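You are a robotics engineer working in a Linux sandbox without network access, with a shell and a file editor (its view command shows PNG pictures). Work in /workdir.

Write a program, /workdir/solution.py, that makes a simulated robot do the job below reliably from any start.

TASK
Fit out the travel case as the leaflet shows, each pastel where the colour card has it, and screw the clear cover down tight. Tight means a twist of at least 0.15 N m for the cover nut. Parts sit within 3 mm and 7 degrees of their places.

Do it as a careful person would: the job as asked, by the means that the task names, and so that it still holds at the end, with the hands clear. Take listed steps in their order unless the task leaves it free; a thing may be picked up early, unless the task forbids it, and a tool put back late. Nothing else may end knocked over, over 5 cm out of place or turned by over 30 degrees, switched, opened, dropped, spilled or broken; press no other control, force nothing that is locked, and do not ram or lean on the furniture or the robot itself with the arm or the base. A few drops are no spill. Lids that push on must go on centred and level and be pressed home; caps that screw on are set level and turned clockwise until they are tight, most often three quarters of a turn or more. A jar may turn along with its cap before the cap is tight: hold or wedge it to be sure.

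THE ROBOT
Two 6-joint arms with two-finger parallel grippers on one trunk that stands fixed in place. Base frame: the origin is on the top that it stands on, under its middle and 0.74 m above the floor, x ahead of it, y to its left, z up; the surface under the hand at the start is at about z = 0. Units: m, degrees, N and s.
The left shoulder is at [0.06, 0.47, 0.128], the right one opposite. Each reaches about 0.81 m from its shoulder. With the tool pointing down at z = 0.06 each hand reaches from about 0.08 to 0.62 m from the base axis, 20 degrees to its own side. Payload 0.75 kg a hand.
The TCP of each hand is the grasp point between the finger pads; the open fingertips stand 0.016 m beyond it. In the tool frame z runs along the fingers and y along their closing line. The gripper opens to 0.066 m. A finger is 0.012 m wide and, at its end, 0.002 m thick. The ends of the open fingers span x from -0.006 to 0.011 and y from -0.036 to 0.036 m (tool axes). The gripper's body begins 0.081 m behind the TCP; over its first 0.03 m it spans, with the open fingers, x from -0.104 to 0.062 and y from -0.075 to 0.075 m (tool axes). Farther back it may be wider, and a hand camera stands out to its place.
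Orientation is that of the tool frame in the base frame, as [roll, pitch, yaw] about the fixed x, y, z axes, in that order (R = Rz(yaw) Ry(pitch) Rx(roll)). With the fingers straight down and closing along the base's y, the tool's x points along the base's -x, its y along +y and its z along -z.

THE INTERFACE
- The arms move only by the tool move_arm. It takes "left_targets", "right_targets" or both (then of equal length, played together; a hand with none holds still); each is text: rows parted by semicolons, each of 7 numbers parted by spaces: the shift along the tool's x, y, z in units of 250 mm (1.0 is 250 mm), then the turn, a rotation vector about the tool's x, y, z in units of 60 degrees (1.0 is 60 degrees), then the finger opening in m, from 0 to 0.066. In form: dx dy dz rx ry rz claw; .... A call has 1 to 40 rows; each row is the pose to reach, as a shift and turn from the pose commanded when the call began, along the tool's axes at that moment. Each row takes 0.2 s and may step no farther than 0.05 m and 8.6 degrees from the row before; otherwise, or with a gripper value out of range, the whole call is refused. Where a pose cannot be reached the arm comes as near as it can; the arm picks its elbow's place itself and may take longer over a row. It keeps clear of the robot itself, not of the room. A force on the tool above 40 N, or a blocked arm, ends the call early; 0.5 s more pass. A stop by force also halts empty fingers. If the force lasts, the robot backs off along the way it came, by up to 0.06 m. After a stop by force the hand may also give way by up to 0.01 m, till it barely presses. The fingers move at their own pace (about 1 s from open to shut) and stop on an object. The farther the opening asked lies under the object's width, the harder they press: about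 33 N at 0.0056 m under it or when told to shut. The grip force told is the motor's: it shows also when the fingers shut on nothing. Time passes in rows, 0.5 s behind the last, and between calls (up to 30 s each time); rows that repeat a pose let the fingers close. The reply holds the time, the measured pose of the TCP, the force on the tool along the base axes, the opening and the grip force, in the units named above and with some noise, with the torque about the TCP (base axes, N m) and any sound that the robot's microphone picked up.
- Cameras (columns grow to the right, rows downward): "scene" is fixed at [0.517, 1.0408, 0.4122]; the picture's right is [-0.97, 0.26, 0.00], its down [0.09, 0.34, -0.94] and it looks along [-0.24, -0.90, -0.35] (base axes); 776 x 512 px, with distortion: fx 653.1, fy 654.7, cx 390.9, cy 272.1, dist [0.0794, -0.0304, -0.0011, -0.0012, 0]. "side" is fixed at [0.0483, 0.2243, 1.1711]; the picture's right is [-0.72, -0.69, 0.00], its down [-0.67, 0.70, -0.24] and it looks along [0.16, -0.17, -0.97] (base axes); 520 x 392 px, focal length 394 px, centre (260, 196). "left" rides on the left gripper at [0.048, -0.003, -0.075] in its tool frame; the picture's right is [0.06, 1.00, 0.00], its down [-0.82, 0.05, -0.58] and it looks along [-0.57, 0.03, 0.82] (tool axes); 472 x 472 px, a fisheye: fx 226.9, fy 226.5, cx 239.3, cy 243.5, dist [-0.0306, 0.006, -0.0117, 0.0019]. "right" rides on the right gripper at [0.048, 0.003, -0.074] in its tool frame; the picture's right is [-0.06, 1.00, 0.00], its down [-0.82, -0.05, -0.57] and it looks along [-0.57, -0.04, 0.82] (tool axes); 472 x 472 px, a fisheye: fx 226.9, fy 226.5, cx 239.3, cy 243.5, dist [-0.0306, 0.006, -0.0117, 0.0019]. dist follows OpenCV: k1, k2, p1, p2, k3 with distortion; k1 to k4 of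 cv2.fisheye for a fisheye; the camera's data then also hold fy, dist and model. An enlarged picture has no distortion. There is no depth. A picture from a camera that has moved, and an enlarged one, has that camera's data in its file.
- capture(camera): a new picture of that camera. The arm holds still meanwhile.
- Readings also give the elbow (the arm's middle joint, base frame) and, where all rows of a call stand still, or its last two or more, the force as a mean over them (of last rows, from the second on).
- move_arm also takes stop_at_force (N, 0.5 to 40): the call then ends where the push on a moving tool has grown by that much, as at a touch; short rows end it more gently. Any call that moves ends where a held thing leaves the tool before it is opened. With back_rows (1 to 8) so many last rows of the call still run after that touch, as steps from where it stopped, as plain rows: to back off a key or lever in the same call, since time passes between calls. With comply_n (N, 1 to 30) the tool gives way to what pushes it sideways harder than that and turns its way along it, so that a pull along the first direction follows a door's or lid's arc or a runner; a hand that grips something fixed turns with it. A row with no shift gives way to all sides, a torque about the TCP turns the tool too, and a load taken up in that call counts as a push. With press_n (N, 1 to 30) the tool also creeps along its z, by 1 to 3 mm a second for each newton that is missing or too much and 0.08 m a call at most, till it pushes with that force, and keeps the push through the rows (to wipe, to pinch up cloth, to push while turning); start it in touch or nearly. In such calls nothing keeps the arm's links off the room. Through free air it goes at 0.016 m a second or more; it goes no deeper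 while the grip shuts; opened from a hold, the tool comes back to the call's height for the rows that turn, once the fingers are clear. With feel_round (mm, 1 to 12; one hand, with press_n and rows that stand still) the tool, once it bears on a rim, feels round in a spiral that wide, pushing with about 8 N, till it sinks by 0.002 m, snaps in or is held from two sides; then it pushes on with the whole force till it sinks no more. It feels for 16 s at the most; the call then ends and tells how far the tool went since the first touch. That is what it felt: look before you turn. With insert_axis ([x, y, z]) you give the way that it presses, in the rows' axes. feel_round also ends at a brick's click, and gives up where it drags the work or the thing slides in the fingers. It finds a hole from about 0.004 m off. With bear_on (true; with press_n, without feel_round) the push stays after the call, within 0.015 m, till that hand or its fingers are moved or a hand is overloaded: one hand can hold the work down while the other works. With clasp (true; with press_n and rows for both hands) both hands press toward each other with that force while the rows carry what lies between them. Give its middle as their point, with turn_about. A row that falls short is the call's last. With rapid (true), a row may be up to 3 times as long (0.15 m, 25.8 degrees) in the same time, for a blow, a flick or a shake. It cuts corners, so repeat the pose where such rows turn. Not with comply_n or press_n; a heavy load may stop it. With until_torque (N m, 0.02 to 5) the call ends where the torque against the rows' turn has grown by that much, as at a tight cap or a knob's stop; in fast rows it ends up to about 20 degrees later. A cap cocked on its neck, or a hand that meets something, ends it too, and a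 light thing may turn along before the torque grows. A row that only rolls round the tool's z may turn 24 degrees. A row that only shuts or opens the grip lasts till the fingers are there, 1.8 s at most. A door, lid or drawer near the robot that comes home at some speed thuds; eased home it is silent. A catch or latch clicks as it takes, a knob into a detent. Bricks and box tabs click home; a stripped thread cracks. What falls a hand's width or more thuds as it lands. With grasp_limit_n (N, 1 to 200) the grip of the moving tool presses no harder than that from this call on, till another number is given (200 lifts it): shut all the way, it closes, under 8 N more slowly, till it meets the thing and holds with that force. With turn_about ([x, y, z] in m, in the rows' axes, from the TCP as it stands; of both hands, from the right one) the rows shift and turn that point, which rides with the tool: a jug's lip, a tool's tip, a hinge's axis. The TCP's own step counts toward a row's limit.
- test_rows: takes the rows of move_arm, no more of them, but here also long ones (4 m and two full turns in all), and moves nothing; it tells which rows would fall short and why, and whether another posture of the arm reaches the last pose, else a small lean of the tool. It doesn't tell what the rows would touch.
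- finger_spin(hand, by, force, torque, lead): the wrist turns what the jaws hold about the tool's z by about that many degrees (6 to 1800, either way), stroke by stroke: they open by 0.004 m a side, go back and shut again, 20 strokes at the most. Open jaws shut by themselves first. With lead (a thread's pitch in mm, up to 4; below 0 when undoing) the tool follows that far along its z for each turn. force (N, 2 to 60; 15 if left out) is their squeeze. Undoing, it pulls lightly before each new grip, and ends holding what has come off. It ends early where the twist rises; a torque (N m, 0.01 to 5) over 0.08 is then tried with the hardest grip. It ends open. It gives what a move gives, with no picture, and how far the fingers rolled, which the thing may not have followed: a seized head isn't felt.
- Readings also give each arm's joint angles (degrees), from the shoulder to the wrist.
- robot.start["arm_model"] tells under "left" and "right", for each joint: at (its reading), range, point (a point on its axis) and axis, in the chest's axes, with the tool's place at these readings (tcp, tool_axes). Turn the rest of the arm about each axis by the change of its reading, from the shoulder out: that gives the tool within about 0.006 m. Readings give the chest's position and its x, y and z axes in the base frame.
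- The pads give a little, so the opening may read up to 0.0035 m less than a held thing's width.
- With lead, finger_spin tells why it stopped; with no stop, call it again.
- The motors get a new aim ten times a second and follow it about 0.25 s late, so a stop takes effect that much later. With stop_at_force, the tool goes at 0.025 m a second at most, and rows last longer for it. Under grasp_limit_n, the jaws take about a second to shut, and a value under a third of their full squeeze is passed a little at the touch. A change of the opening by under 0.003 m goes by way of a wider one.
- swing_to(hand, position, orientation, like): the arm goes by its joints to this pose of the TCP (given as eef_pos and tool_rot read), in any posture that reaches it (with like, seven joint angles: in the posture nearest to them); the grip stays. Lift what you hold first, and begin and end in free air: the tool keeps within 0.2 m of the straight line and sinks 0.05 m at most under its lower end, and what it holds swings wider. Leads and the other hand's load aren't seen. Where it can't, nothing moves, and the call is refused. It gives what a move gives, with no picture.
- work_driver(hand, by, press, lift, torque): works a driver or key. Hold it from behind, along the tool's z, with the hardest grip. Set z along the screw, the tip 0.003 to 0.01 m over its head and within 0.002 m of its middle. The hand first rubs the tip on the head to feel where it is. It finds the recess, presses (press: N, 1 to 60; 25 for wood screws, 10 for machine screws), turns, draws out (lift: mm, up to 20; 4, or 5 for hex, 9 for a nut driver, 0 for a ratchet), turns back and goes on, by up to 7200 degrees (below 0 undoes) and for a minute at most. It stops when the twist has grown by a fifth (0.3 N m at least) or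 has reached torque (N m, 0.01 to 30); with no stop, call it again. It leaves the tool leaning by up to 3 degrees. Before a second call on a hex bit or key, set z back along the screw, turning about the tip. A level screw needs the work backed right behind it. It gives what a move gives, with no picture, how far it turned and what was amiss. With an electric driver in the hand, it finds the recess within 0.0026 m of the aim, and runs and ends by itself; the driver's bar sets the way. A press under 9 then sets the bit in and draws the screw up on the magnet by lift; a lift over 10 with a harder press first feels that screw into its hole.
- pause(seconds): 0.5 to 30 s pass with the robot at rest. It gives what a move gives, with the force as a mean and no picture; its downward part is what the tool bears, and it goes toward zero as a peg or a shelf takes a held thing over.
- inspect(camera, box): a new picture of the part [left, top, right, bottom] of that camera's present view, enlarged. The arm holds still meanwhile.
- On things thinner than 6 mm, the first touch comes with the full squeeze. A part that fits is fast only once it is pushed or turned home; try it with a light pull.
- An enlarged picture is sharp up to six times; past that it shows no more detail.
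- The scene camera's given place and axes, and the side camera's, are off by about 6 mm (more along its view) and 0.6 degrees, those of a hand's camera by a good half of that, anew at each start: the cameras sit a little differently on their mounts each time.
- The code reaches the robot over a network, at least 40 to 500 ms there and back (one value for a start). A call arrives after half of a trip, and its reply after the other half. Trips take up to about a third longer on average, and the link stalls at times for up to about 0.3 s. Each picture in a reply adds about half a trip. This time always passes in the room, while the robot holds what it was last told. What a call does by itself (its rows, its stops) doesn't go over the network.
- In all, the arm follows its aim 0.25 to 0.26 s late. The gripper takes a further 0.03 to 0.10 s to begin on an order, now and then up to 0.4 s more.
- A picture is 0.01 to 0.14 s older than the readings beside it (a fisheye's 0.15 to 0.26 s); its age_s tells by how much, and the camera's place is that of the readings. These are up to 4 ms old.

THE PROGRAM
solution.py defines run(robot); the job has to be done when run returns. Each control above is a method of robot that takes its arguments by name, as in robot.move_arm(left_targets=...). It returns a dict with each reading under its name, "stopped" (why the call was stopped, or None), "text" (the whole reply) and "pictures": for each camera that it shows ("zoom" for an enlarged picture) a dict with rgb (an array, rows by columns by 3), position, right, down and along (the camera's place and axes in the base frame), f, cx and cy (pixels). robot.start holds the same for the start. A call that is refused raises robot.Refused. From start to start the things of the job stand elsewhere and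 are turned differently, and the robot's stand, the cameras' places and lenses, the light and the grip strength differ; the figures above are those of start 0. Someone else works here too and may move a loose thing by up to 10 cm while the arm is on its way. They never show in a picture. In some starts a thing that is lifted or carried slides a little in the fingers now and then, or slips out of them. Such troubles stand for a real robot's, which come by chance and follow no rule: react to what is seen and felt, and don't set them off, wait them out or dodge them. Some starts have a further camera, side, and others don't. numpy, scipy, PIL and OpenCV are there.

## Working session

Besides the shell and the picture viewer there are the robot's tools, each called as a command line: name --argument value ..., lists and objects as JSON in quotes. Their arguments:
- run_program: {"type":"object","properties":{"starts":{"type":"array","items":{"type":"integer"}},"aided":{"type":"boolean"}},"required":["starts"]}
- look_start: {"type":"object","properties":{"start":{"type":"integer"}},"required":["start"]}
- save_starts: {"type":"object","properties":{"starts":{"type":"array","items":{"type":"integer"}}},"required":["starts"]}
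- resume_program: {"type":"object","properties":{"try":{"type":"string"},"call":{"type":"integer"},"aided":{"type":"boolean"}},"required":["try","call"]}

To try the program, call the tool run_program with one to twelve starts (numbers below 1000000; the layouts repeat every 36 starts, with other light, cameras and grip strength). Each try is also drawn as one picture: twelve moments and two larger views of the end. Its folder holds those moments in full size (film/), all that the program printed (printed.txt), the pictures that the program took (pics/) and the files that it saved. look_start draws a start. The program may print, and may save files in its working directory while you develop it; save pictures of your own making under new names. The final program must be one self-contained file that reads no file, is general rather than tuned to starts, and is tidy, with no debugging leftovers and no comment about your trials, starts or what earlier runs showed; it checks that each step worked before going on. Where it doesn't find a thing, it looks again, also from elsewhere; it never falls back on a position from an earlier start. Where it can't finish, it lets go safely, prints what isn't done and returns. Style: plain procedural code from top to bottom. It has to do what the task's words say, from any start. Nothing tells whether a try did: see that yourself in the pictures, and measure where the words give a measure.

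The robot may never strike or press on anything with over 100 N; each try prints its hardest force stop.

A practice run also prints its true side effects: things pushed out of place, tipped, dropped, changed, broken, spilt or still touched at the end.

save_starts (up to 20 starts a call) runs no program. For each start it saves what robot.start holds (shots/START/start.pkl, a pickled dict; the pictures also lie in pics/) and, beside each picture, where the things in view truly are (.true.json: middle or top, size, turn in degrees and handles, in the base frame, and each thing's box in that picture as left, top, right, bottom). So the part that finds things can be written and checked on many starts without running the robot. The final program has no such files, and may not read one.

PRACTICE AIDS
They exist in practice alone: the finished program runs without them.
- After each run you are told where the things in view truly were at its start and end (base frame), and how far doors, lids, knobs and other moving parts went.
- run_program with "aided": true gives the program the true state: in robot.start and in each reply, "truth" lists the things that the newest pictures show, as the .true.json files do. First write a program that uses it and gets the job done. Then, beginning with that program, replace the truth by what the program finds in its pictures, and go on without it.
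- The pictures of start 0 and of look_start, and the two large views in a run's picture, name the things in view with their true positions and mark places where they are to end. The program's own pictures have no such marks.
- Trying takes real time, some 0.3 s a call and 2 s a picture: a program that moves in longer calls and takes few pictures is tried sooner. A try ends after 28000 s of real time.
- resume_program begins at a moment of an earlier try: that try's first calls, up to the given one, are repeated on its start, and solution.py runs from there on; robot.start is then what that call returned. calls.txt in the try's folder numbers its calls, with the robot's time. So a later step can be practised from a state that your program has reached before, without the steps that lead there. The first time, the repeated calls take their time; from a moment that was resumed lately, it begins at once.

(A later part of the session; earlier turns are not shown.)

```bash
cd /workdir && cat src/00_head.py src/10_geometry.py src/20_arm.py src/30_motion.py
```

```text
"""Fit out the travel case: three dividers, twelve pastels, the clear cover and its two nuts.

The hand cameras find everything by fitting the edges of known shapes. Each arm is calibrated against the case, and
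each part is lined up with its place in a picture that shows both. Lengths are in m, poses are 4 x 4 matrices.
"""
import itertools

import cv2
import numpy as np
from numpy.linalg import inv, norm
from scipy import ndimage
from scipy.optimize import least_squares, linear_sum_assignment, minimize
from scipy.spatial.transform import Rotation

MM = 0.001
DEG = np.pi / 180


class Trouble(Exception):
    """A step did not work as planned."""


class Dropped(Trouble):
    """What a hand held is gone."""
# ---------------------------------------------------------------- geometry

def shift(x=0.0, y=0.0, z=0.0):
    pose = np.eye(4)
    pose[:3, 3] = x, y, z
    return pose


def turn(axis, angle):
    """A turn about the x, y or z axis, in radians."""
    i, j = {"x": (1, 2), "y": (2, 0), "z": (0, 1)}[axis]
    pose = np.eye(4)
    pose[i, i] = pose[j, j] = np.cos(angle)
    pose[j, i] = np.sin(angle)
    pose[i, j] = -pose[j, i]
    return pose


def flat(x, y, z=0.0, yaw=0.0):
    return shift(x, y, z) @ turn("z", yaw)


def down(x, y, z, yaw=0.0, lean=0.0):
    """A tool pose with the fingers down. The camera looks toward yaw, and lean tips the fingers that way too."""
    return flat(x, y, z, yaw) @ turn("y", np.pi - lean)


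def twist(six):
    pose = shift(*six[:3])
    pose[:3, :3] = cv2.Rodrigues(np.array(six[3:6], float))[0]
    return pose


def untwist(pose):
    return np.r_[pose[:3, 3], Rotation.from_matrix(pose[:3, :3]).as_rotvec()]


def apply(pose, points):
    return np.asarray(points) @ pose[:3, :3].T + pose[:3, 3]


def yaw_of(pose):
    return np.arctan2(pose[1, 0], pose[0, 0])


def level(pose, z):
    return flat(pose[0, 3], pose[1, 3], z, yaw_of(pose))


def wrap(angle, period=2 * np.pi):
    return (angle + period / 2) % period - period / 2


def apart(a, b):
    """The level distance between two poses."""
    return norm(a[:2, 3] - b[:2, 3])


def spread(millimetres, degrees):
    """How uncertain a pose is along and about its three axes."""
    return np.r_[np.ones(3) * millimetres * MM, np.ones(3) * degrees * DEG]
# ---------------------------------------------------------------- the arm as a model
# Joints, in radians: waist, shoulder (from upright), elbow, forearm roll, wrist pitch, tool roll.

UPPER_ARM, FOREARM, HAND = 0.3059, 0.3, 0.19975


def tool_pose(arm, q):
    return (shift(*arm["shoulder"]) @ turn("z", q[0]) @ turn("y", q[1]) @ shift(z=UPPER_ARM) @ turn("y", q[2])
            @ shift(z=FOREARM) @ turn("z", q[3]) @ turn("y", q[4]) @ turn("z", q[5]) @ shift(z=HAND))


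def joints(arm, pose):
    x, y, z = pose[:3, 3] - HAND * pose[:3, 2] - arm["shoulder"]
    elbow = np.arccos(np.clip((x * x + y * y + z * z - UPPER_ARM ** 2 - FOREARM ** 2) / (2 * UPPER_ARM * FOREARM), -1, 1))
    waist = np.arctan2(y, x)
    shoulder = np.arctan2(np.hypot(x, y), z) - np.arctan2(FOREARM * np.sin(elbow), UPPER_ARM + FOREARM * np.cos(elbow))
    wrist = turn("y", -shoulder - elbow) @ turn("z", -waist) @ pose
    return np.array([waist, shoulder, elbow, np.arctan2(wrist[1, 2], wrist[0, 2]),
                     np.arccos(np.clip(wrist[2, 2], -1, 1)), np.arctan2(wrist[2, 1], -wrist[2, 0])])


def loads(q):
    """The weight on each joint, as a share of that with the arm stretched out."""
    upper, fore, hand = np.sin([q[1], q[1] + q[2], q[1] + q[2] + q[4]])
    return np.array([0, 0.55 * upper + 0.38 * fore + 0.07 * hand, 0.85 * fore + 0.15 * hand, 0, hand, 0])


def true_pose(arm, reading):
    """Where the tool really is when the motors read this pose."""
    q = joints(arm, reading)
    errors = arm["errors"]
    return shift(*errors[12:15]) @ tool_pose(arm, q + errors[:6] + errors[6:12] * loads(q))


def reading_for(arm, pose):
    """What the motors read when the tool really is at this pose."""
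    errors = arm["errors"]
    q = joints(arm, shift(*-errors[12:15]) @ pose) - errors[:6]
    return tool_pose(arm, q - errors[6:12] * loads(q))


def camera_mount(arm):
    return twist(arm["errors"][15:]) @ arm["mount"]


def new_arm(name, robot=None):
    """Its errors are six joint offsets, six bends under load, the shift of its base and six of the camera's mount."""
    side = 1 if name == "left" else -1
    return {"name": name, "side": side, "shoulder": np.array([0.06, 0.47 * side, 0.128]), "errors": np.zeros(21),
            "mount": flat(48 * MM, -3 * MM * side, -74.7 * MM, (90 - 3.43 * side) * DEG) @ turn("x", -35.1 * DEG),
            "sightings": [], "slack": np.zeros(6), "robot": robot, "opening": OPEN, "load": None, "in step": False}
# ---------------------------------------------------------------- moving

OPEN = 0.066
SAG = np.array([0, 1.65, 0.65, 0, 0, 0]) * DEG
STICTION = np.array([0.27, 0.55, 0.38, 0.05, 0.07, 0.27]) * DEG
TRAVEL_HEIGHT = 0.088


def note(arm, reply):
    name = arm["name"]
    arm["reading"] = shift(*reply[name + "_eef_pos"])
    arm["reading"][:3, :3] = Rotation.from_euler("xyz", reply[name + "_tool_rot"], degrees=True).as_matrix()
    arm["width"] = reply[name + "_grip_width"]
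    arm["push"] = reply.get(name + "_mean force", reply[name + "_force"])[2]
    arm["twist"] = reply[name + "_torque"][2]
    return reply


def tool_of(arm):
    return true_pose(arm, arm["reading"])


def slack_after(arm, command):
    """How far each joint trails through its stiction, once this command has followed the present one."""
    return np.clip(arm["slack"] + joints(arm, command) - joints(arm, arm["command"]), -STICTION, STICTION)


def send(arm, commands, **options):
    """Play commanded poses, and raise Trouble where the robot stops early."""
    for first in range(0, len(commands), 40):
        part = commands[first:first + 40]
        rows = [[*untwist(inv(arm["command"]) @ pose) / spread(250, 60), arm["opening"]] for pose in part]
        targets = {arm["name"] + "_targets": ";".join(" ".join(f"{value:.6f}" for value in row) for row in rows)}
        reply = note(arm, arm["robot"].move_arm(**targets, **options))
        for pose in part:
            arm["slack"], arm["command"] = slack_after(arm, pose), pose
        if reply["stopped"]:
            lose_step(arm)
        if arm["load"] and (arm["width"] < arm["load"]["grip"]["width"] / 2 or "left the tool" in str(reply["stopped"])):
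            raise Dropped(f"the {arm['load']['kind']} slipped out of the fingers")
        if reply["stopped"]:
            raise Trouble(reply["stopped"])


def command_for(arm, q, slack):
    """The command that holds the joints at these readings."""
    return tool_pose(arm, q - SAG * loads(q) + slack)


def lose_step(arm):
    """Once the robot has moved by itself, its command is known only roughly till the next swing."""
    arm["slack"], arm["in step"] = np.zeros(6), False
    arm["command"] = command_for(arm, joints(arm, arm["reading"]), 0)


def swing(arm, pose):
    """Give the arm an absolute command, which the rows that follow build on."""
    command = command_for(arm, joints(arm, reading_for(arm, pose)), arm["slack"])
    angles = Rotation.from_matrix(command[:3, :3]).as_euler("xyz", degrees=True)
    reply = note(arm, arm["robot"].swing_to(hand=arm["name"], position=command[:3, 3].tolist(), orientation=angles.tolist()))
    arm["command"], arm["in step"] = command, not reply["stopped"]


def paced(path, step, degrees=7.0):
    """Poses along a path, a function on 0 to 1, that lie at most a step apart."""
    for count in itertools.count(1):
        poses = [path(k / count) for k in range(count + 1)]
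        moves = (untwist(inv(a) @ b) for a, b in zip(poses, poses[1:]))
        if all(norm(move[:3]) <= step and norm(move[3:]) <= degrees * DEG for move in moves):
            return poses[1:]


def straight(start, end, step, degrees=7.0):
    move = untwist(inv(start) @ end)
    return paced(lambda share: start @ twist(move * share), step, degrees)


def by_joints(arm, start, end, step):
    first, last = joints(arm, start), joints(arm, end)
    return paced(lambda share: tool_pose(arm, first + (last - first) * share), step)


def follow(arm, way):
    """Move the tool through these poses, with commands that allow for the sag and the stiction of each joint."""
    q, slack, commands = joints(arm, arm["reading"]), arm["slack"], [arm["command"]]
    unexplained = joints(arm, arm["command"]) - joints(arm, command_for(arm, q, slack))
    for pose in way:
        before, q = q, joints(arm, reading_for(arm, pose))
        slack = np.clip(slack + 8 * (q - before), -STICTION, STICTION)
        unexplained *= np.exp(-2 * norm(q - before))
        commands += straight(commands[-1], command_for(arm, q, slack + unexplained), 0.045, 8.3)
    send(arm, commands[1:] + commands[-1:] * 2)
    dbg("follow", len(way), (tool_of(arm) - way[-1])[:3, 3] / MM, untwist(inv(way[-1]) @ tool_of(arm))[3:] / DEG, unexplained / DEG)  #D


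def glide(arm, pose):
    follow(arm, straight(tool_of(arm), pose, 0.01))


def raised(pose, height=TRAVEL_HEIGHT):
    return shift(z=max(height - pose[2, 3], 0)) @ pose


def rise(arm):
    """Lift the tool straight up, and bring the arm in step there if that is needed."""
    if tool_of(arm)[2, 3] < TRAVEL_HEIGHT - 4 * MM:
        glide(arm, raised(tool_of(arm)))
    if not arm["in step"]:
        swing(arm, shift(z=10 * MM) @ tool_of(arm))


def nudge(arm, move, yaw=0.0):
    """Shift and turn the tool by a little, with a command that first takes up the stiction of each joint."""
    command = arm["command"]
    offset = joints(arm, arm["reading"]) - joints(arm, command) + arm["slack"]
    for _ in range(60):
        reached = tool_pose(arm, joints(arm, command) + offset - slack_after(arm, command))
        command = shift(*0.4 * (move - (reached - arm["reading"])[:3, 3])) @ command
        if yaw:
            command = command @ turn("z", -0.4 * (yaw - yaw_of(reached @ inv(arm["reading"]))))
    send(arm, straight(arm["command"], command, 4 * MM) + [command] * 2)


def set_fingers(arm, opening, squeeze=200):
    arm["opening"] = opening
    send(arm, [arm["command"]] * 4, grasp_limit_n=squeeze)


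def roll(arm, by, degrees, sink=0.0, **options):
    """Roll the wrist, so many degrees a row, while the tool sinks. Clockwise is positive."""
    commands = paced(lambda share: arm["command"] @ flat(0, 0, sink * share, by * share), 1, degrees)
    send(arm, commands + commands[-1:], **options)


def lower(arm, held, goal, entry, play, length=0.0):
    """Lower what the tool holds (a pose in its frame) to the goal in short steps, steering all the way, till it is there
    or bears on something. For the last stretch, the entry, it has only so much play. Gives the height that is left."""
    free_push, wiggles = None, 0
    for _ in range(50):
        part = tool_of(arm) @ held
        off, yaw = (goal - part)[:3, 3], yaw_of(goal @ inv(part))
        above_entry = -off[2] - entry
        dbg("  lower", off / MM, round(yaw / DEG, 2), arm["push"], round(above_entry / MM, 1))  #D
        if free_push is None or above_entry > 1.5 * MM:
            free_push = np.clip(arm["push"], 1.5, 6)
        if off[2] > -0.15 * play:
            break
        if arm["push"] > free_push + 2.5:
            if off[2] > -2 * MM or norm(off[:2]) < 0.3 * MM or wiggles == 2 or arm["push"] > 14:
                break
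            wiggles += 1
            nudge(arm, np.r_[off[:2], 0])
            continue
        drop = min(max(1.5 * MM, play, 0.4 * above_entry), 0.5 * MM - off[2])
        if -0.5 * MM < above_entry < 2.5 * MM and np.hypot(norm(off[:2]), yaw * length / 2) > 0.7 * play:
            drop = 0.5 * MM
        elif above_entry < -2 * MM:
            drop = min(4 * MM, max(1.2 * MM, -0.6 * off[2]))
        gain = 0.8 if norm(off[:2]) > 1.2 * MM else 0.55
        nudge(arm, np.r_[gain * off[:2], -drop], 0.7 * yaw if abs(yaw) > 0.25 * DEG and above_entry > 0 else 0)
    return -off[2]
```

```bash
cd /workdir && cat src/40_vision.py src/50_shapes.py src/55_calibration.py
```

```text
# ---------------------------------------------------------------- fitting known shapes to pictures
# A view is a picture with its lens, its camera pose and, as "free", each pixel's distance from what hides the scene.
# Edges are rows of a point and its direction. Boxes are rows of x, x, y, y, z, z and a number for the material.

def project(view, points):
    """The pixels of points in the base frame."""
    x, y, z = np.moveaxis(apply(inv(view["camera"]), points), -1, 0)
    if view.get("model") == "fisheye":
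        radius = np.hypot(x, y) + 1e-12
        angle = np.minimum(np.arctan2(radius, z), 1.45)
        scale = angle * np.polyval([*view["dist"][::-1], 1], angle ** 2) / radius
    else:
        scale = 1 / np.maximum(z, 1e-3)
    return np.stack([view["f"] * x * scale + view["cx"], view.get("fy", view["f"]) * y * scale + view["cy"]], -1) - 0.5


def sample(image, pixels, method=cv2.INTER_LINEAR):
    grid = np.float32(pixels).reshape(len(pixels), -1, 2)
    return cv2.remap(image, grid, None, method).reshape(pixels.shape[:-1] + image.shape[2:])


def masked(view, bodies):
    """The view without what lies behind these convex bodies, each given by points on its edges."""
    free = np.uint8(view["free"] > 0)
    for points in bodies:
        pixels = project(view, points)
        cv2.fillConvexPoly(free, cv2.convexHull(np.int32(np.clip(pixels, -2e4, 2e4).round())), 0)
    return {**view, "free": cv2.distanceTransform(free, cv2.DIST_L2, 3)}


def line_edges(start, end, count):
    along = np.subtract(end, start)
    points = start + along * ((np.arange(count) + 0.5) / count)[:, None]
    return np.c_[points, np.tile(along / norm(along), (count, 1))]


def ring_edges(radius, z, count):
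    angle = np.arange(count) * 2 * np.pi / count
    return np.c_[radius * np.cos(angle), radius * np.sin(angle), z + 0 * angle, -np.sin(angle), np.cos(angle), 0 * angle]


def box_edges(boxes, step):
    """The ridges of a body built of boxes, and the seams between its materials, lifted just off the surface."""
    low, high, material = boxes[:, 0:6:2], boxes[:, 1:6:2], boxes[:, 6]
    found = []
    for box, axis, first, second in itertools.product(boxes[material > 0], range(3), (0, 1), (0, 1)):
        start, end = (box[np.roll([side, first, second], axis) + [0, 2, 4]] for side in (0, 1))
        edges = line_edges(start, end, max(1, round(norm(end - start) / step)))
        around = np.roll([[0, 1, 1], [0, 1, -1], [0, -1, -1], [0, -1, 1]], axis, 1) * 1e-6
        probes = edges[:, None, None, :3] + around[:, None]
        inside = ((probes > low) & (probes < high)).all(3)
        solid = inside.any(2)
        kinds = np.ma.array(material[inside.argmax(2)], mask=~solid)
        keep = (solid.sum(1) == 1) | (solid.sum(1) < 4) & np.ma.filled(kinds.min(1) != kinds.max(1), False)
        edges[:, :3] += ~solid @ around
        found.append(edges[keep])
    return np.concatenate(found)


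def unhidden(edges, boxes, eye):
    points = edges[:, None, :3]
    ray = eye - points + 1e-12
    near, far = (boxes[:, 0:6:2] - points) / ray, (boxes[:, 1:6:2] - points) / ray
    enter, leave = np.minimum(near, far).max(2), np.maximum(near, far).min(2)
    return edges[~((enter < leave) & (leave > 0) & (enter < 1)).any(1)]


def eye_in(view, pose):
    return (inv(pose) @ view["camera"])[:3, 3]


def edge_profiles(view, edges, pose, reach):
    """For each edge point in sight, the colour gradient across the edge at every half pixel within reach, and
    how far the edge moves across itself as the pose changes."""
    pixels = project(view, apply(pose, edges[:, :3]))
    seen = sample(view["free"], pixels) > 2.5
    if seen.sum() < 6:
        return np.zeros((0, 4 * reach + 1, 3)), np.zeros((0, 6)), seen & False
    points, along, pixels = edges[seen, :3], edges[seen, 3:], pixels[seen]
    moved = (project(view, apply(pose, points[:, None] + 1e-5 * np.eye(3))) - pixels[:, None]) / 1e-5
    tangent = np.einsum("nk,nkj->nj", along, moved)
    tangent /= norm(tangent, axis=1)[:, None] + 1e-9
    normal = tangent[:, ::-1] * [-1, 1]
    by_shift = np.einsum("nkj,nj->nk", moved, normal)
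    across = pixels[:, None] + normal[:, None] * np.arange(-reach - 0.5, reach + 0.6, 0.5)[:, None]
    colours = sum(sample(view["image"], across + side * tangent[:, None], cv2.INTER_CUBIC) for side in (-1.2, 0, 1.2)) / 3
    gradient = (colours[:, 2:] - colours[:, :-2]) * (sample(view["free"], across)[:, 1:-1, None] > 1.5)
    return gradient, np.c_[by_shift, np.cross(points, by_shift)], seen


def search_pose(views, shape, pose, doubt, reach):
    """The pose, within about the doubt, that lays most edges of the shape on edges of the pictures."""
    profiles = [edge_profiles(view, shape(eye_in(view, pose)), pose, reach)[:2] for view in views]
    gradient, jacobian = (np.concatenate(part) for part in zip(*profiles))
    if not len(gradient):
        return pose
    skip = len(gradient) // 500 + 1
    strength, jacobian = norm(gradient[::skip], axis=2), jacobian[::skip] * doubt * 2
    strength = np.sqrt(strength + 4)
    strength -= strength.mean(1)[:, None]
    random = np.random.default_rng(0)
    stiffness = jacobian.T @ jacobian / len(jacobian)
    best = np.zeros((1, 6))
    for width in np.geomspace(1.5 * reach, 1, 6):
        scatter = inv(np.eye(6) + stiffness / width ** 2 * 3)
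        tries = np.r_[best, best[random.integers(len(best), size=1200)] + random.multivariate_normal(np.zeros(6), scatter, 1200)]
        smooth = np.pad(ndimage.gaussian_filter1d(strength, width / 3, axis=1, mode="constant"), ((0, 0), (1, 1)))
        index = np.clip(np.rint(tries @ jacobian.T).astype(int) + 2 * reach + 1, 0, 4 * reach + 2)
        score = smooth[np.arange(len(smooth)), index].mean(1) - 0.01 * (tries ** 2).sum(1)
        best = tries[np.argsort(-score)[:40]]
    return pose @ twist(best[0] * doubt)


def fit_pose(views, shape, expected, doubt, searches=(), reaches=(3, 2, 2)):
    """Fit a shape, a function from the eye's place to the edges seen from there. Gives the pose, its covariance, the
    number of edge points in sight and the share of them that the pictures confirm."""
    pose = expected
    for reach in searches:
        pose = search_pose(views, shape, pose, doubt, reach)
    shapes = [shape(eye_in(view, pose)) for view in views]
    for reach in reaches:
        profiles = [edge_profiles(view, edges, pose, reach)[:2] for view, edges in zip(views, shapes)]
        gradient, jacobian = (np.concatenate(part) for part in zip(*profiles))
        strength = norm(gradient, axis=2)
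        before, here, after = strength[:, :-2], strength[:, 1:-1], strength[:, 2:]
        places = np.arange(-reach + 0.5, reach, 0.5)
        peaks = here * (here > before) * (here >= after)
        pick = np.arange(len(peaks)), (peaks * np.exp(-(places / reach) ** 2)).argmax(1)
        offset = (places + 0.25 * (before - after) / np.minimum(before - 2 * here + after, -1e-6))[pick]
        trust = np.clip((peaks[pick] - 1.5) / 8, 0, 1)
        offset = np.where(trust > 0, offset, reach)
        strayed, step = untwist(inv(expected) @ pose), np.zeros(6)
        for _ in range(6):
            weight = trust / (1 + ((offset - jacobian @ step) / (reach / 4)) ** 2)
            covariance = inv(jacobian.T @ (jacobian * weight[:, None]) + np.diag(doubt ** -2))
            step = covariance @ (jacobian.T @ (weight * offset) - strayed / doubt ** 2)
        pose = pose @ twist(step)
    confirmed = (abs(offset - jacobian @ step) < 0.7) * np.minimum(4 * trust, 1)
    return {"pose": pose, "covariance": covariance, "count": len(offset), "share": confirmed.sum() / max(len(offset), 1)}
# ---------------------------------------------------------------- the shapes of the things, each about its foot's middle

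BAY_Y = np.array([99.15, 33.05, -33.05, -99.15]) * MM
ROW_X = np.array([-34, 0, 34]) * MM
SLOT_Y = np.array([66.15, 0, -66.15]) * MM
STUD_Y = np.array([138.5, -138.5]) * MM
SLOT_FLOOR, POCKET_FLOOR, FOAM_TOP, CASE_TOP, STUD_TOP = np.array([7, 10, 16, 30, 47]) * MM

TRAY_FLOOR, RACK_FLOOR = 4 * MM, 4 * MM
SIZE = {kind: np.array(size) * MM for kind, size in {
    "pastel": (44.4, 16.4, 16.6), "divider": (126, 5, 22.6), "nut": (22.8, 22.8, 14.5), "knob": (23, 23, 22),
    "cover": (295, 137, 3), "tray": (212, 248, 12), "rack": (70, 88, 12)}.items()}


def boxes_mm(*rows):
    return np.array([[*sorted(row[0:2]), *sorted(row[2:4]), *row[4:]] for row in rows], float) * np.r_[[MM] * 6, 1]


def build_case():
    table, wood, foam, cradle = range(4)
    rows = [(-999, 999, -999, 999, -10, 0, table), (-68.5, 68.5, -147.5, 147.5, 0, 7, wood),
            (69.8, 81.6, -148.8, 148.8, 0, 10, cradle)]
    walls = (129.5, 69.25, 63.05, 3.1, -3.1, -63.05, -69.25, -129.5)
    ribs = (-59.5, -43.7, -24.3, -9.7, 9.7, 24.3, 43.7, 59.5)
    for side in (1, -1):
        rows += [(-68.5, 68.5, 129.5 * side, 147.5 * side, 7, 30, wood), (63.6 * side, 68.5 * side, -129.5, 129.5, 7, 30, wood),
                 (-81.6, 81.6, 148.8 * side, 160.8 * side, 0, 10, cradle), (-81.6, -69.8, 119 * side, 148.8 * side, 0, 10, cradle)]
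        rows += [(59.5 * side, 63.6 * side, *walls[k:k + 2], 7, 30, wood) for k in (0, 2, 4, 6)]
    for y, left, right in zip(BAY_Y / MM, walls[::2], walls[1::2]):
        rows += [(-59.5, 59.5, left, y + 23.7, 7, 16, foam), (-59.5, 59.5, y - 23.7, right, 7, 16, foam),
                 (-59.5, 59.5, y - 23.7, y + 23.7, 7, 10, foam)]
        rows += [(*ribs[k:k + 2], y - 23.7, y + 23.7, 10, 16, foam) for k in (0, 2, 4, 6)]
    return boxes_mm(*rows)


CASE_BOXES = build_case()
CASE_EDGES = box_edges(CASE_BOXES, 4 * MM)
CASE_FITTINGS = boxes_mm((-105, -68.6, -62, 62, 0, 22, 0), (-3, 3, 135.5, 141.5, 30.1, 47, 0), (-3, 3, -141.5, -135.5, 30.1, 47, 0))
TRAY_BOXES = boxes_mm((-103.5, 103.5, -121.5, 121.5, 0, 4, 1), *[
    row for side in (1, -1) for row in ((103.5 * side, 106 * side, -124, 124, 0, 12, 1), (-103.5, 103.5, 121.5 * side, 124 * side, 0, 12, 1))])
ROBOT_BOXES = boxes_mm((-55, 55, -55, 55, 0, 80, 1), (-200, 30, -30, 30, 0, 900, 1),
                       *[(-150, 160, y - 100, y + 100, 0, 12, 1) for y in (470, -470)],
                       *[(-150, 60 + x, y - width, y + width, 33, 170, 1) for y in (470, -470) for x, width in ring_edges(114, 0, 24)[1:6, :2]])
HAND_POINTS = box_edges(boxes_mm((-35, 35, -76, 76, -130, -78, 1), (-118, -35, -28, 28, -135, -80, 1),
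                                 (35, 66, -25, 25, -120, -62, 1), (-35, 35, -35, 35, -235, -130, 1)), 25 * MM)[:, :3]


def finger_points(opening, side, *points):
    return (np.array(points) * MM + [0, opening / 2, 0]) * [1, side, 1]


def finger_edges(opening):
    """The outline of both fingers as the hand camera sees it, in the tool's frame."""
    lines = (((9.37, 0.23, 14.6), (15.4, 13.4, -15.4), 30), ((8, 0, 15.8), (0, 0, 15.8), 8),
             ((-1.75, 0.08, 14.6), (-16.8, 4.26, -27.4), 40))
    return np.concatenate([line_edges(*finger_points(opening, side, start, end), count)[1:]
                           for side in (1, -1) for start, end, count in lines])


def finger_bodies(opening):
    """Convex pieces that cover the fingers in the hand camera's picture, in the tool's frame."""
    pieces = (((9.4, 0, 16), (-2, 0, 16), (-29, 6, -63), (17, 16, -21), (-29, 40, -63)),
              ((18, 9, -26), (18, 120, -26), (-30, 120, -90), (-30, 6, -90)))
    return [finger_points(opening, side, *piece) for side in (1, -1) for piece in pieces]


def hand_points(opening):
    """Points on the outside of the hand and its wedge-shaped fingers, in the tool's frame."""
    wedge = [(3.8 + edge * min(5.6 + 0.4 * back, 28), outer * (1.3 + 0.46 * back), 16 - back)
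             for back in (0, 3, 7, 13, 22, 36, 60) for edge in (-1, -0.3, 0.3, 1) for outer in (0, 1)]
    return np.concatenate([HAND_POINTS] + [finger_points(opening, side, *wedge) for side in (1, -1)])


def case_shape(world):
    """The case's edges, less those behind the parts that are already in it."""
    boxes = np.concatenate([CASE_BOXES, CASE_FITTINGS, *world["fitted"].values()])
    return lambda eye: unhidden(CASE_EDGES, boxes, eye)


def solid(kind):
    length, width, height = SIZE[kind] / MM
    return boxes_mm((-length / 2, length / 2, -width / 2, width / 2, 0, height, 1))


def points_on(kind, pose):
    """Points along the edges of the box around a thing."""
    return apply(pose, box_edges(solid(kind), SIZE[kind][0] / 14)[:, :3])


def block_shape(kind, step):
    edges = box_edges(solid(kind), step)
    return lambda eye: unhidden(edges, solid(kind), eye)


def nut_shape(eye):
    radius, foot, top = SIZE["nut"][0] / 2, 4.5 * MM, SIZE["nut"][2]
    low = ring_edges(radius, foot, 40)
    parts = [ring_edges(radius, top, 40), ring_edges(3.3 * MM, top, 14), low[low[:, :2] @ eye[:2] > radius ** 2]]
    if norm(eye[:2]) > 2 * radius:
        for angle in np.arctan2(eye[1], eye[0]) + np.arccos(radius / norm(eye[:2])) * np.array([1, -1]):
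            parts.append(line_edges(*apply(turn("z", angle), [[radius, 0, foot], [radius, 0, top]]), 4))
    return np.concatenate(parts)


def knob_shape(eye):
    """The clear cover hardly shows, but its twelve-sided knob tells its whole pose."""
    low, high = (ring_edges(SIZE["knob"][0] / 2, z, 12)[:, :3] for z in (9 * MM, SIZE["knob"][2]))
    middles = (low + np.roll(low, 1, 0))[:, :2] / 2
    facing = ((eye[:2] - middles) * middles).sum(1) > 0
    lines = [(high[k - 1], high[k]) for k in range(12)] + [(low[k - 1], low[k]) for k in range(12) if facing[k]]
    lines += [(low[k - 1], high[k - 1]) for k in range(12) if facing[k] != facing[k - 1]]
    return np.concatenate([line_edges(*line, 6) for line in lines])


SHAPE = {"pastel": block_shape("pastel", 2.5 * MM), "divider": block_shape("divider", 2 * MM), "cover": knob_shape, "nut": nut_shape}
MARK = {"pastel": "pastel", "divider": "divider", "cover": "knob", "nut": "nut"}
# ---------------------------------------------------------------- views and calibration

def posed(view):
    """The view with its camera placed by the arm's present calibration, and with the fingers masked."""
    arm = view["arm"]
    tool = true_pose(arm, view["reading"])
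    view = {**view, "tool": tool, "camera": tool @ camera_mount(arm) @ view["aim"], "free": view["field"]}
    return masked(view, [apply(tool, body) for body in finger_bodies(view["opening"])])


def new_view(arm, picture, aim=np.eye(4)):
    rgb = np.ascontiguousarray(picture["rgb"])
    rows, columns = np.indices(rgb.shape[:2])
    field = np.pad(np.ones_like(rows)[1:-1, 1:-1], 1) > 0
    if picture.get("model") == "fisheye":
        field &= (np.hypot(columns - picture["cx"], rows - picture["cy"]) < 1.04 * picture["f"]) & (rows < 0.87 * len(rgb))
    return posed({**picture, "rgb": rgb, "image": cv2.GaussianBlur(np.float32(rgb), (0, 0), 0.6), "field": field,
                  "arm": arm, "reading": arm["reading"], "opening": arm["width"], "aim": aim})


def look(arm):
    return new_view(arm, arm["robot"].capture(camera=arm["name"])["pictures"][arm["name"]])


def look_closely(view, point, radius):
    """An enlarged view of what lies within the radius of a point, while the arm still stands as for the view."""
    arm, size = view["arm"], len(view["rgb"])
    half = int(np.clip(view["f"] * radius / norm(point - view["camera"][:3, 3]), 30, 150))
    x, y = (int(value) for value in np.clip(project(view, point), half, size - 1 - half))
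    picture = arm["robot"].inspect(camera=arm["name"], box=[x - half, y - half, x + half, y + half])["pictures"]["zoom"]
    wide, narrow = (Rotation.from_matrix(np.c_[shot["right"], shot["down"], shot["along"]]) for shot in (view, picture))
    return new_view(arm, picture, twist([0, 0, 0, *(wide.inv() * narrow).as_rotvec()]))


def from_above(view, xs, ys, z):
    """The picture laid out on a level grid (rows along x, columns along y), and where it shows the grid."""
    points = np.stack(np.broadcast_arrays(xs[:, None], ys[None], z), -1)
    pixels = project(view, points)
    return sample(view["image"], pixels), sample(view["free"], pixels) > 2


def calibrate_mount(arm, views):
    """Find where the camera sits on the hand, from the outline of the open fingers."""
    view = {**views[0], "image": np.mean([view["image"] for view in views], 0), "camera": arm["mount"], "free": views[0]["field"]}
    fit = fit_pose([masked(view, [])], lambda eye: finger_edges(view["opening"]), np.eye(4), spread(4, 0.4), (30, 8))
    arm["mount"] = inv(fit["pose"]) @ arm["mount"]


def rough_case(view):
    """How well, and at which pose, the view shows something as dark and as large as the case."""
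    step = 5 * MM
    xs, ys = np.arange(0, 0.75, step), np.arange(-0.5, 0.6, step)
    image, seen = from_above(view, xs, ys, 20 * MM)
    blue, seen = image[..., 2], np.float32(seen)
    dark = np.float32(np.clip(5 - 9 * blue / np.percentile(blue[seen > 0], 60), -1, 1)) * seen
    grid = np.stack(np.meshgrid(*[np.arange(-40, 41) * step] * 2, [0], indexing="ij"), -1)[:, :, 0]
    found = []
    for yaw in np.arange(-30, 31, 3) * DEG:
        outside = (abs(apply(turn("z", -yaw), grid)) - [0.074, 0.153, 1]).max(2)
        template = np.float32((outside < 0.025) * np.where(outside < 0, 1, -1.5))
        score = cv2.filter2D(dark, -1, template, borderType=cv2.BORDER_CONSTANT) / abs(template).sum()
        i, j = np.unravel_index(score.argmax(), score.shape)
        found.append((score[i, j], flat(xs[i], ys[j], 0, yaw)))
    return max(found, key=lambda entry: entry[0])


def sight_case(world, view, expected, doubt, searches):
    """The pose at which the view shows the case, or None. A sighting is kept for the calibration."""
    fit = fit_pose([view], case_shape(world), expected, doubt, searches)
    dbg_fit("case", [view], case_shape(world), fit, expected)  #D
    if fit["count"] < 250 or fit["share"] < 0.68:
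        return None
    weight = np.linalg.cholesky(inv(16 * fit["covariance"] + np.diag(spread(0.3, 0.06) ** 2))).T
    view["arm"]["sightings"].append((view["reading"], inv(view["camera"] @ inv(view["aim"])) @ fit["pose"], weight))
    return fit["pose"]


def calibrate(world):
    """Fit the errors of both arms and the pose of the case to all sightings."""
    arms = world["arms"]
    usual = np.r_[np.array([0.7, 0.7, 0.7, 1.5, 1.5, 3, 0, 0.4, 0.6, 0, 0.5, 0]) * DEG, spread(0.7, 0)[:3], spread([0.25, 0.15, 0.4], 0.25)]

    def misfit(values):
        world["case"] = flat(values[0], values[1], 0, values[2])
        parts = [values[3:]]
        for arm, errors in zip(arms, values[3:].reshape(2, -1)):
            arm["errors"] = errors * usual
            parts += [weight @ untwist(inv(world["case"]) @ true_pose(arm, reading) @ camera_mount(arm) @ seen)
                      for reading, seen, weight in arm["sightings"]]
        return np.concatenate(parts)

    first = np.r_[world["case"][:2, 3], yaw_of(world["case"]), np.ravel([arm["errors"] / (usual + 1e-12) for arm in arms])]
    misfit(least_squares(misfit, first, loss="soft_l1", f_scale=2, x_scale="jac", max_nfev=30, ftol=1e-4).x)
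```

```bash
cd /workdir && cat src/60_find.py src/70_plan.py
```

```text
# ---------------------------------------------------------------- finding the things

CELL = 2 * MM
TABLE_X, TABLE_Y = np.arange(-0.07, 0.7, CELL), np.arange(-0.575, 0.69, CELL)
CARD, LEAFLET = (0.303, 0.216), (0.426, 0.303)
CARD_FIELDS = [(up, across) for across in (102, 34, -34, -102) for up in (66, 108, 150)]
KNOB_TINT, NUT_TINT = np.array([0.55, 0.42, 0.33]), np.array([1, 0.85, 0.3])
SIDES = np.array([[1, 0], [-1, 0], [0, 1], [0, -1]])


def grid(xs, ys, z=0.0):
    return np.stack(np.broadcast_arrays(xs[:, None], ys[None], z), -1)


def edge_map(views, z):
    """The edges that the views show at this height over the table, as products xx, 2 xy and yy of a capped gradient."""
    total, weights = 0, 1e-3
    for view in views:
        image, seen = from_above(view, TABLE_X, TABLE_Y, z)
        along_x, along_y = np.gradient(np.log(image + 40), axis=(0, 1))
        xx, xy, yy = ((a * b).sum(2) for a, b in ((along_x, along_x), (along_x, along_y), (along_y, along_y)))
        eye = view["camera"][:3, 3]
        weight = seen * (eye[2] / ((TABLE_X[:, None] - eye[0]) ** 2 + (TABLE_Y - eye[1]) ** 2 + eye[2] ** 2)) ** 4
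        total, weights = total + np.dstack([xx, 2 * xy, yy]) * (weight / (xx + yy + 0.028 ** 2))[..., None], weights + weight
    return np.float32(total / weights[..., None])


def edge_along(edges, start, end):
    """For each cell of an edge map, how well an edge runs along the line between these offsets from it."""
    points = line_edges(start, end, 100)
    span = int(max(norm(start), norm(end)) / CELL) + 2
    x, y = (np.maximum(1 - abs(points[:, [axis]] / CELL - np.arange(-span, span + 1)), 0) for axis in (0, 1))
    cos, sin = points[0, 3:5]
    return cv2.filter2D(edges @ np.float32([sin * sin - 0.3, -sin * cos, cos * cos - 0.3]), -1, np.float32(x.T @ y / 70))


def outline(kind):
    """The lines around a thing's top, which is a rectangle or else a circle."""
    x, y, _ = SIZE[kind] / 2
    corners = ring_edges(1.04 * x, 0, 8)[:, :3] if x == y else np.array([[x, y, 0], [0, y, 0], [-x, y, 0], [-x, -y, 0], [0, -y, 0], [x, -y, 0]])
    return np.stack([corners, np.roll(corners, 1, 0)], 1)


def matches(edges, usable, lines, degrees, most):
    """The poses, at any of these turns, at which all the lines lie on edges, with their scores and the best first."""
    scores = np.array([np.mean([np.log(np.maximum(edge_along(edges, *line), 0) + 0.1) for line in apply(turn("z", yaw * DEG), lines)], 0)
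                       for yaw in degrees])
    best = np.exp(scores.max(0)) * usable
    rows, columns = np.nonzero((best == ndimage.maximum_filter(best, 11)) & (best > 0.2))
    order = np.argsort(-best[rows, columns])[:most]
    return [(best[i, j], flat(TABLE_X[i], TABLE_Y[j], 0, degrees[scores[:, i, j].argmax()] * DEG))
            for i, j in zip(rows[order], columns[order])]


def nearest_views(views, pose, count):
    """The nearest views that show all around the pose."""
    points = apply(pose, ring_edges(15 * MM, 10 * MM, 8)[:, :3])
    showing = [view for view in views if (sample(view["free"], project(view, points)) > 2).all()]
    return sorted(showing, key=lambda view: norm(eye_in(view, pose)))[:count]


def tint(view, pose, kind):
    """The colour of a thing's top as a share of that of the table around it."""
    length, width, height = SIZE[kind]
    top = ring_edges(1, height, 16)[:, :3] * [0.33 * length, 0.28 * width, 1]
    around = project(view, apply(pose, np.concatenate([ring_edges(1, 0, 40)[:, :3] * (SIZE[kind] / 2 + gap) for gap in (0.022, 0.03, 0.04)])))
    ground = sample(view["image"], around)[sample(view["free"], around) > 2]
    return np.median(sample(view["image"], project(view, apply(pose, top))), 0) / np.percentile(ground, 65, axis=0)


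def outside(pose, half, points):
    """How far points lie outside a box about this pose; negative within."""
    excess = abs(apply(inv(pose), points)) - half
    return norm(np.maximum(excess, 0), axis=-1) + np.minimum(excess.max(-1), 0)


def board_prints(views, pose, ups, acrosses):
    """What each view shows on a grid in the plane of a board, and where it shows that well."""
    points = apply(pose, grid(ups, acrosses))
    images, seen = [], []
    for view in views:
        pixels, ray = project(view, points), view["camera"][:3, 3] - points
        images.append(sample(view["image"], pixels))
        seen.append((sample(view["free"], pixels) > 3) & (ray @ pose[:3, 2] > 0.5 * norm(ray, axis=2)))
    return np.array(images), np.float32(seen)


def find_board(views, y, width, height):
    """The leaning board near y, as the plane on which the views agree about the print. Its pose is at the middle of
    its foot, with x up the board and z out of its face."""
    step = 3 * MM

    def plane(values):
        return flat(values[0] / 100, y, 0, values[1] * 5 * DEG) @ turn("y", -60 * DEG)

    def agreement(values, blur, reach):
        images, seen = board_prints(views, plane(values), np.arange(0.02, height, step), np.arange(-reach, reach, step))
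        fine, coarse = (ndimage.gaussian_filter(np.log(images[..., 2] + 20) * seen, (0, size, size))
                        / (ndimage.gaussian_filter(seen, (0, size, size)) + 1e-6) for size in (blur, 3 * blur))
        detail = (fine - coarse) * seen
        return detail.sum(0) ** 2 - (detail ** 2).sum(0), (detail ** 2).sum(0), seen.sum(0)

    def cost(values, blur):
        shared, energy, count = agreement(values, blur, 0.45 * width)
        return -shared.sum() / ((energy * (count - 1)).sum() + 1e-6)

    views = sorted(views, key=lambda view: abs(view["camera"][1, 3] - y) + 0.3 * abs(view["camera"][1, 2]))[:5]
    values = min(itertools.product(np.arange(44, 66, 1.5), range(-4, 5, 2)), key=lambda values: cost(values, 2))
    for blur in (2, 0.7):
        simplex = values + np.eye(3, 2) * blur / 2
        values = minimize(cost, values, (blur,), "Nelder-Mead", options={"initial_simplex": simplex, "xatol": 0.05, "fatol": 1}).x
    shared, _, count = agreement(values, 0.7, width)
    printed = np.clip(np.maximum(shared / (count * (count - 1) + 1e-6), 0).mean(0), 0, 0.003)
    window = np.convolve(np.ones(round((width - 0.02) / step)), np.ones(5))
    dbg("board", values, cost(values, 0.7))  #D
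    return plane(values) @ shift(y=np.convolve(printed, window, "same").argmax() * step - width)


def find_boards(views):
    """The colour card and the leaflet, each as its pose, width and height."""
    card = find_board(views, -0.15, *CARD)
    fields = [(up - 16, up + 16, across - 28, across + 28) for up, across in CARD_FIELDS] + [(38, 177.5, -141.7, 141.7)]
    edges = np.concatenate([box_edges(boxes_mm((*field, -0.1, 0, 1)), 12 * MM) for field in fields])
    fit = fit_pose(facing_views(views, card)[:3], lambda eye: edges, card, spread([3, 10, 3], [1.5, 0.3, 1]), (14, 5))
    dbg_fit("card", facing_views(views, card)[:1], lambda eye: edges, fit, card)  #D
    views = [masked(view, [apply(fit["pose"], edges[:, :3] * [1.25, 1.1, 1])]) for view in views]
    return [(fit["pose"], *CARD), (find_board(views, 0.3, *LEAFLET), *LEAFLET)]


def facing_views(views, card):
    """The views in the order of how well they show the card."""
    ups, acrosses = np.linspace(0.04, 0.18, 9), np.linspace(-0.14, 0.14, 15)
    return sorted(views, key=lambda view: -board_prints([view], card, ups, acrosses)[1].mean() / norm(eye_in(view, card)) ** 0.3)


def read_card(views, card):
    """The colour of each field of the card, as a share of that of the paper beside it."""
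    colours = []
    for up, across in CARD_FIELDS:
        acrosses = np.linspace(across - 22, across + 22, 20) * MM
        images, seen = board_prints(views, card, (up + np.array([-11, -10, 10, 11])) * MM, acrosses)
        paper, clear = board_prints(views, card, np.linspace(9, 32, 8) * MM, acrosses)
        shares = [np.median(image[part > 0], 0) / np.percentile(white[rest > 0], 80, axis=0)
                  for image, part, white, rest in zip(images, seen, paper, clear) if part.mean() > 0.5 and rest.mean() > 0.3]
        if not shares:
            raise Trouble("the colour card can't be read")
        colours.append(np.median(shares, 0))
    return np.array(colours)


def open_table(world, margin):
    """Which cells of the table lie so far from the fixtures."""
    points = grid(TABLE_X, TABLE_Y)
    fixtures = [(world["case"], (0.082, 0.161, 1)), (world["case"] @ shift(-0.08), (0.022, 0.055, 1))]
    fixtures += [(flat(*pose[:2, 3], 0, yaw_of(pose)) @ shift(0.2), (0.2, width / 2, 1)) for pose, width, _ in world["boards"]]
    fixtures += [(world["rack"], (0.035, 0.044, 1))] if "rack" in world else []
    fixtures += [(shift(*arm["shoulder"]) @ shift(-0.1), (0.17, 0.085, 1)) for arm in world["arms"]]
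    return np.all([outside(pose, half, points) > margin for pose, half in fixtures], 0) & (norm(points, axis=-1) > 0.055)


def fit_boxes(views, boxes, found):
    """The best fit of a body on the table, from any of these matches."""
    edges = box_edges(boxes, 4 * MM)
    fits = [fit_pose(nearest_views(views, pose, 4), lambda eye: unhidden(edges, boxes, eye), pose, spread([6, 6, 0.2], [0.05, 0.05, 3]), (9, 3))
            for _, pose in found if nearest_views(views, pose, 1)]
    dbg("boxes", [round(float(fit["share"]), 2) for fit in fits])  #D
    if not fits:
        raise Trouble("the rack or the tray is not in sight")
    return level(max(fits, key=lambda fit: fit["share"])["pose"], 0)


def find_rack(world, views):
    """The rack, by the tops of its three dividers."""
    lines = np.concatenate([outline("divider") + [0, y, 0] for y in ROW_X])
    poses = matches(edge_map(views, 26 * MM), open_table(world, 35 * MM), lines, range(0, 180, 6), 2)
    return fit_boxes(views, np.r_[solid("rack"), boxes_mm(*[(-63, 63, y - 2.5, y + 2.5, 4, 26.6, 2) for y in ROW_X / MM])], poses)


def find_tray(world, views):
    return fit_boxes(views, TRAY_BOXES, matches(edge_map(views, 11 * MM), open_table(world, 0.1), outline("tray"), range(-20, 21, 2), 2))


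def cover_around(views, knob):
    """The cover's pose about its knob: the turn at which its outline is a step to a darker tint."""
    outline = box_edges(solid("cover"), 4 * MM)
    outline = outline[outline[:, 2] < MM, :3]
    outward = np.sign(outline) * (abs(outline) > SIZE["cover"] / 2) * 3 * MM
    poses = [flat(*knob[:3, 3], yaw) for yaw in np.arange(0, 180, 0.5) * DEG]
    score = 0
    for view in views:
        pixels = [project(view, np.array([apply(pose, outline + side * outward + [0, 0, 1.5 * MM]) for pose in poses])) for side in (1, -1)]
        seen = np.all([sample(view["free"], part) > 2 for part in pixels], 0)
        outer, inner = (np.log(sample(view["image"], part)[..., 0] + 5) for part in pixels)
        score = score + (seen * np.interp(outer - inner, (-0.3, -0.06, 0.06, 0.2, 0.4), (0, -1, 1, 1, 0))).sum(1)
    dbg("cover score", round(score.max()), round(np.roll(score, -score.argmax())[40:-40].max()))  #D
    return poses[score.argmax()]


def floor_under(world, pose):
    return TRAY_FLOOR if outside(world["tray"], SIZE["tray"] * [0.5, 0.5, 9], pose[:3, 3]) < 0 else 0.0


def recognise(world, views, kind, expected, doubt):
    """What the views show of a thing of this kind near the pose: its pose, its colour and the evidence for it."""
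    fit = fit_pose(views, SHAPE[kind], expected, doubt, (8, 3))
    thing = {"kind": kind, "pose": fit["pose"], "evidence": 0}
    for view in nearest_views(views, fit["pose"], 1):
        colour = tint(view, fit["pose"], MARK[kind])
        unlike = {"pastel": norm(world["colours"] - colour, axis=1).min(), "cover": norm(colour - KNOB_TINT),
                  "nut": norm(colour / colour[0] - NUT_TINT), "divider": 0}[kind]
        thing.update(colour=colour, evidence=fit["share"] + min(0.5 * norm(colour - 1), 0.3) - 2 * max(unlike - 0.17, 0))
    if len(views) == 1: dbg_fit(kind, views, SHAPE[kind], fit, expected); dbg("   evidence", round(thing["evidence"], 2), thing.get("colour"))  #D
    return thing


def find_loose(world, views, kind):
    """All that looks like a thing of this kind on the open table."""
    mark = MARK[kind]
    degrees = range(0, 180, 12) if kind == "pastel" else [0]
    found = []
    for score, pose in matches(edge_map(views, SIZE[mark][2] + MM), open_table(world, 6 * MM), outline(mark), degrees, 20):
        if score > 0.5 and nearest_views(views, pose, 1):
            thing = recognise(world, nearest_views(views, pose, 2), kind, level(pose, floor_under(world, pose)), spread([3, 3, 1], [0.1, 0.1, 8]))
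            found.append({**thing, "evidence": thing["evidence"] + 2 * (score - 0.7)})
    return [thing for thing in found if thing["evidence"] > 0.5]
# ---------------------------------------------------------------- choosing grips and ways

JOINT_RANGE = np.array([[-125, -35, 15, -100, 15, -166], [125, 77, 152, 100, 121, 166]]) * DEG
PAD = np.array([3.8, 0, 12]) * MM


def obstacles(world, moving=None):
    """All that is known to stand in the room, the table first, as the frames and half sizes of boxes."""
    bodies = [(world["case"], np.concatenate([CASE_BOXES, CASE_FITTINGS, *world["fitted"].values()])), (np.eye(4), ROBOT_BOXES),
              (world["rack"], solid("rack")), (world["tray"], TRAY_BOXES)]
    bodies += [(pose, np.array([[0, height + 0.01, -width / 2 - 0.008, width / 2 + 0.008, -0.1, 0.004]])) for pose, width, height in world["boards"]]
    bodies += [(thing["pose"], solid(thing["kind"])) for thing in world["loose"] if thing is not moving]
    frames = [inv(pose @ shift(*(box[0:6:2] + box[1:6:2]) / 2)) for pose, boxes in bodies for box in boxes]
    return np.array(frames), np.concatenate([(boxes[:, 1:6:2] - boxes[:, 0:6:2]) / 2 for _, boxes in bodies])


def gaps(room, points):
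    """How far the nearest of the points stays from each obstacle."""
    frames, halves = room
    return (abs(frames[:, :3, :3] @ np.transpose(points) + frames[:, :3, 3:]) - halves[..., None]).max(1).min(1)


def grips(kind):
    """The ways to hold a thing: the tool's pose in the thing's frame, the width held, the opening before and a cost."""
    length, width, _ = SIZE[MARK[kind]]
    yaws = {"pastel": (0, 90, 180, 270), "divider": (0, 180), "cover": (75, 105, 255, 285), "nut": range(0, 360, 30)}[kind]
    tips = {"pastel": (8.5, 13), "divider": (11.5,), "cover": (6,), "nut": (4,)}[kind]
    found = []
    for yaw, lean, tip in itertools.product(yaws, np.arange(-30, 41, 10) * DEG, tips):
        across = length if yaw % 180 else width
        height = (tip + 4 * np.cos(lean) + 5.6 * abs(np.sin(lean))) * MM
        pad = PAD * [kind != "nut", 1, 1]
        found.append({"tool": down(0, 0, height, yaw * DEG, lean) @ shift(*-pad), "width": across, "opening": across + 11 * MM,
                      "cost": (4 if lean > 0 else 16) * lean ** 2 + 6 * (tip > tips[0]) + 2 * (across > width), "fits": across == width and not (kind == "nut" and lean)})
    return found


def strain(arm, tool):
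    """How awkward it is for the arm to come down to this pose; infinite where it can't."""
    if norm(tool[:3, 3] - HAND * tool[:3, 2] - arm["shoulder"]) > UPPER_ARM + FOREARM:
        return np.inf
    q = np.array([joints(arm, shift(z=lift) @ tool) for lift in (0, max(TRAVEL_HEIGHT - tool[2, 3], 0))])
    if (q < JOINT_RANGE[0]).any() or (q > JOINT_RANGE[1]).any():
        return np.inf
    return 8 * max(0.95 - q[0, 2], 0) ** 2 + q[0, 3] ** 2 + 0.05 * q[0, 5] ** 2


def within_reach(arm, tool):
    """The pose, drawn toward the shoulder as far as needed."""
    x, y, z = tool[:3, 3] - HAND * tool[:3, 2] - arm["shoulder"]
    excess = max(1 - np.sqrt(0.585 ** 2 - z ** 2) / np.hypot(x, y), 0)
    return shift(-excess * x, -excess * y) @ tool


def effort(room, arm, pose, grip):
    """The cost of having the fingers around a thing at this pose."""
    tool = pose @ grip["tool"]
    cost = strain(arm, tool)
    if cost == np.inf:
        return cost
    gap = gaps(room, apply(tool, hand_points(grip["opening"]))).min()
    return cost + np.interp(gap / MM, (-1, 0, 2, 6), (20, 8, 0.6, 0), left=np.inf)


def holds(world, room, kind, pose):
    """Each arm and grip that can hold a thing at this pose, with its cost, the easiest first."""
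    found = [(grip["cost"] + effort(room, arm, pose, grip), arm, grip) for grip in grips(kind) for arm in world["arms"]]
    return sorted((hold for hold in found if hold[0] < np.inf), key=lambda hold: hold[0])


def direct_move(room, firsts, goals):
    """The cheapest way to one of the goals in one grip: its cost, the arm, the grip and the goal."""
    moves = [(cost + effort(room, arm, goal, grip), arm, grip, goal) for cost, arm, grip in firsts for goal in goals]
    return min(moves, key=lambda move: move[0], default=[np.inf])


def move_by_table(room, firsts, lasts):
    """The first half of the cheapest way on which the thing is laid on the table and taken up anew."""
    spots = [point for point in grid(np.arange(0.09, 0.46, 0.025), np.arange(-0.4, 0.41, 0.025)).reshape(-1, 3) if gaps(room, [point])[1:].min() > 0.034]
    spots = sorted(spots, key=lambda point: norm(point - [0.2, 0, 0]))[:50]
    moves = []
    for point, yaw in itertools.product(spots, np.arange(0, 360, 30) * DEG):
        spot = flat(*point, yaw)
        halves = [min(((cost + strain(arm, spot @ grip["tool"]), arm, grip) for cost, arm, grip in options[:8]), key=lambda half: half[0], default=[np.inf])
                  for options in (firsts, lasts)]
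        moves.append((halves[0][0] + halves[1][0], spot, halves))
    for cost, spot, halves in sorted(moves, key=lambda move: move[0]):
        if cost < np.inf and all(effort(room, arm, spot, grip) < strain(arm, spot @ grip["tool"]) + 0.4 for _, arm, grip in halves):
            return cost, *halves[0][1:], spot
    return [np.inf]


def way_through(arm, poses):
    """Poses from each of these to the next, by the joints but at a steadily changing height."""
    way = []
    for start, end in zip(poses, poses[1:]):
        leg = by_joints(arm, start, end, 0.032)
        way += [shift(z=z - pose[2, 3]) @ pose for pose, z in zip(leg, np.linspace(start[2, 3], end[2, 3], len(leg) + 1)[1:])]
    return way


def resting_pose(arm):
    return down(0.33, 0.45 * arm["side"], 0.23, 0, -10 * DEG)


def park(arm):
    if apart(tool_of(arm), resting_pose(arm)) > 0.03 or tool_of(arm)[2, 3] < 0.2:
        rise(arm)
        follow(arm, way_through(arm, [tool_of(arm), down(0.3, 0.25 * arm["side"], 0.2), resting_pose(arm)]))


def draw_clear(world, arm):
    """Carry what the hand holds low over the table, to the nearest spot where it can rise clear of the arm's base."""
    thing = arm["load"]
    room, points = obstacles(world), points_on(thing["kind"], np.eye(4))
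    start = level(thing["pose"], thing["pose"][2, 3] + 20 * MM)

    def merit(end):
        low, high = (min(gaps(room, apply(pose, points)).min() for pose in way)
                     for way in (straight(start, end, 0.02, 10), [shift(z=z) @ end for z in (0.03, 0.06)]))
        return 3 * min(low, 5 * MM) + min(high, 20 * MM) - 0.1 * apart(start, end) - 0.01 * abs(yaw_of(inv(start) @ end))

    moves = itertools.product(np.arange(-20, 101, 20) * MM, np.arange(-100, 101, 25) * MM, np.arange(-60, 61, 20) * DEG)
    end = max((shift(x, y) @ start @ turn("z", yaw) for x, y, yaw in moves), key=merit)
    dbg("draw clear", (end - start)[:2, 3] / MM, round(yaw_of(inv(start) @ end) / DEG), round(merit(end) / MM))  #D
    way = straight(tool_of(arm) @ thing["held"], start, 7 * MM) + straight(start, end, 0.01, 4)
    follow(arm, [pose @ inv(thing["held"]) for pose in way])
    thing["pose"] = shift(z=-20 * MM) @ end


def travel(world, arm, tool):
    """Rise, cross over on the clearest way and come down to the pose, with the other arm out of the way."""
    park(next(other for other in world["arms"] if other is not arm))
    rise(arm)
    room, points = obstacles(world), hand_points(arm["opening"])
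    if arm["load"]:
        points = np.r_[points, points_on(arm["load"]["kind"], arm["load"]["held"])]
    start, end = raised(tool_of(arm)), raised(tool)
    detours = [[down(x, y * arm["side"], z, yaw_of(pose) + np.pi) for pose in (start, end)]
               for x, y, z in ((0.36, 0.2, 0.1), (0.25, 0.15, 0.1), (0.33, 0.33, 0.1), (0.3, 0.2, 0.16))]
    best = -np.inf, []
    for detour in [[]] + detours:
        way = way_through(arm, [start, *detour, end])
        gap = min((gaps(room, apply(pose, points)).min() for pose in way[:-1]), default=1)
        best = max(best, (gap, way), key=lambda entry: entry[0])
        if gap > 8 * MM:
            break
    dbg("travel", arm["name"], "gap", round(best[0] / MM), len(detour), len(best[1]))  #D
    if best[0] < -3 * MM:
        raise Trouble("there is no clear way")
    follow(arm, best[1] + [end] + straight(end, tool, 0.012))
```

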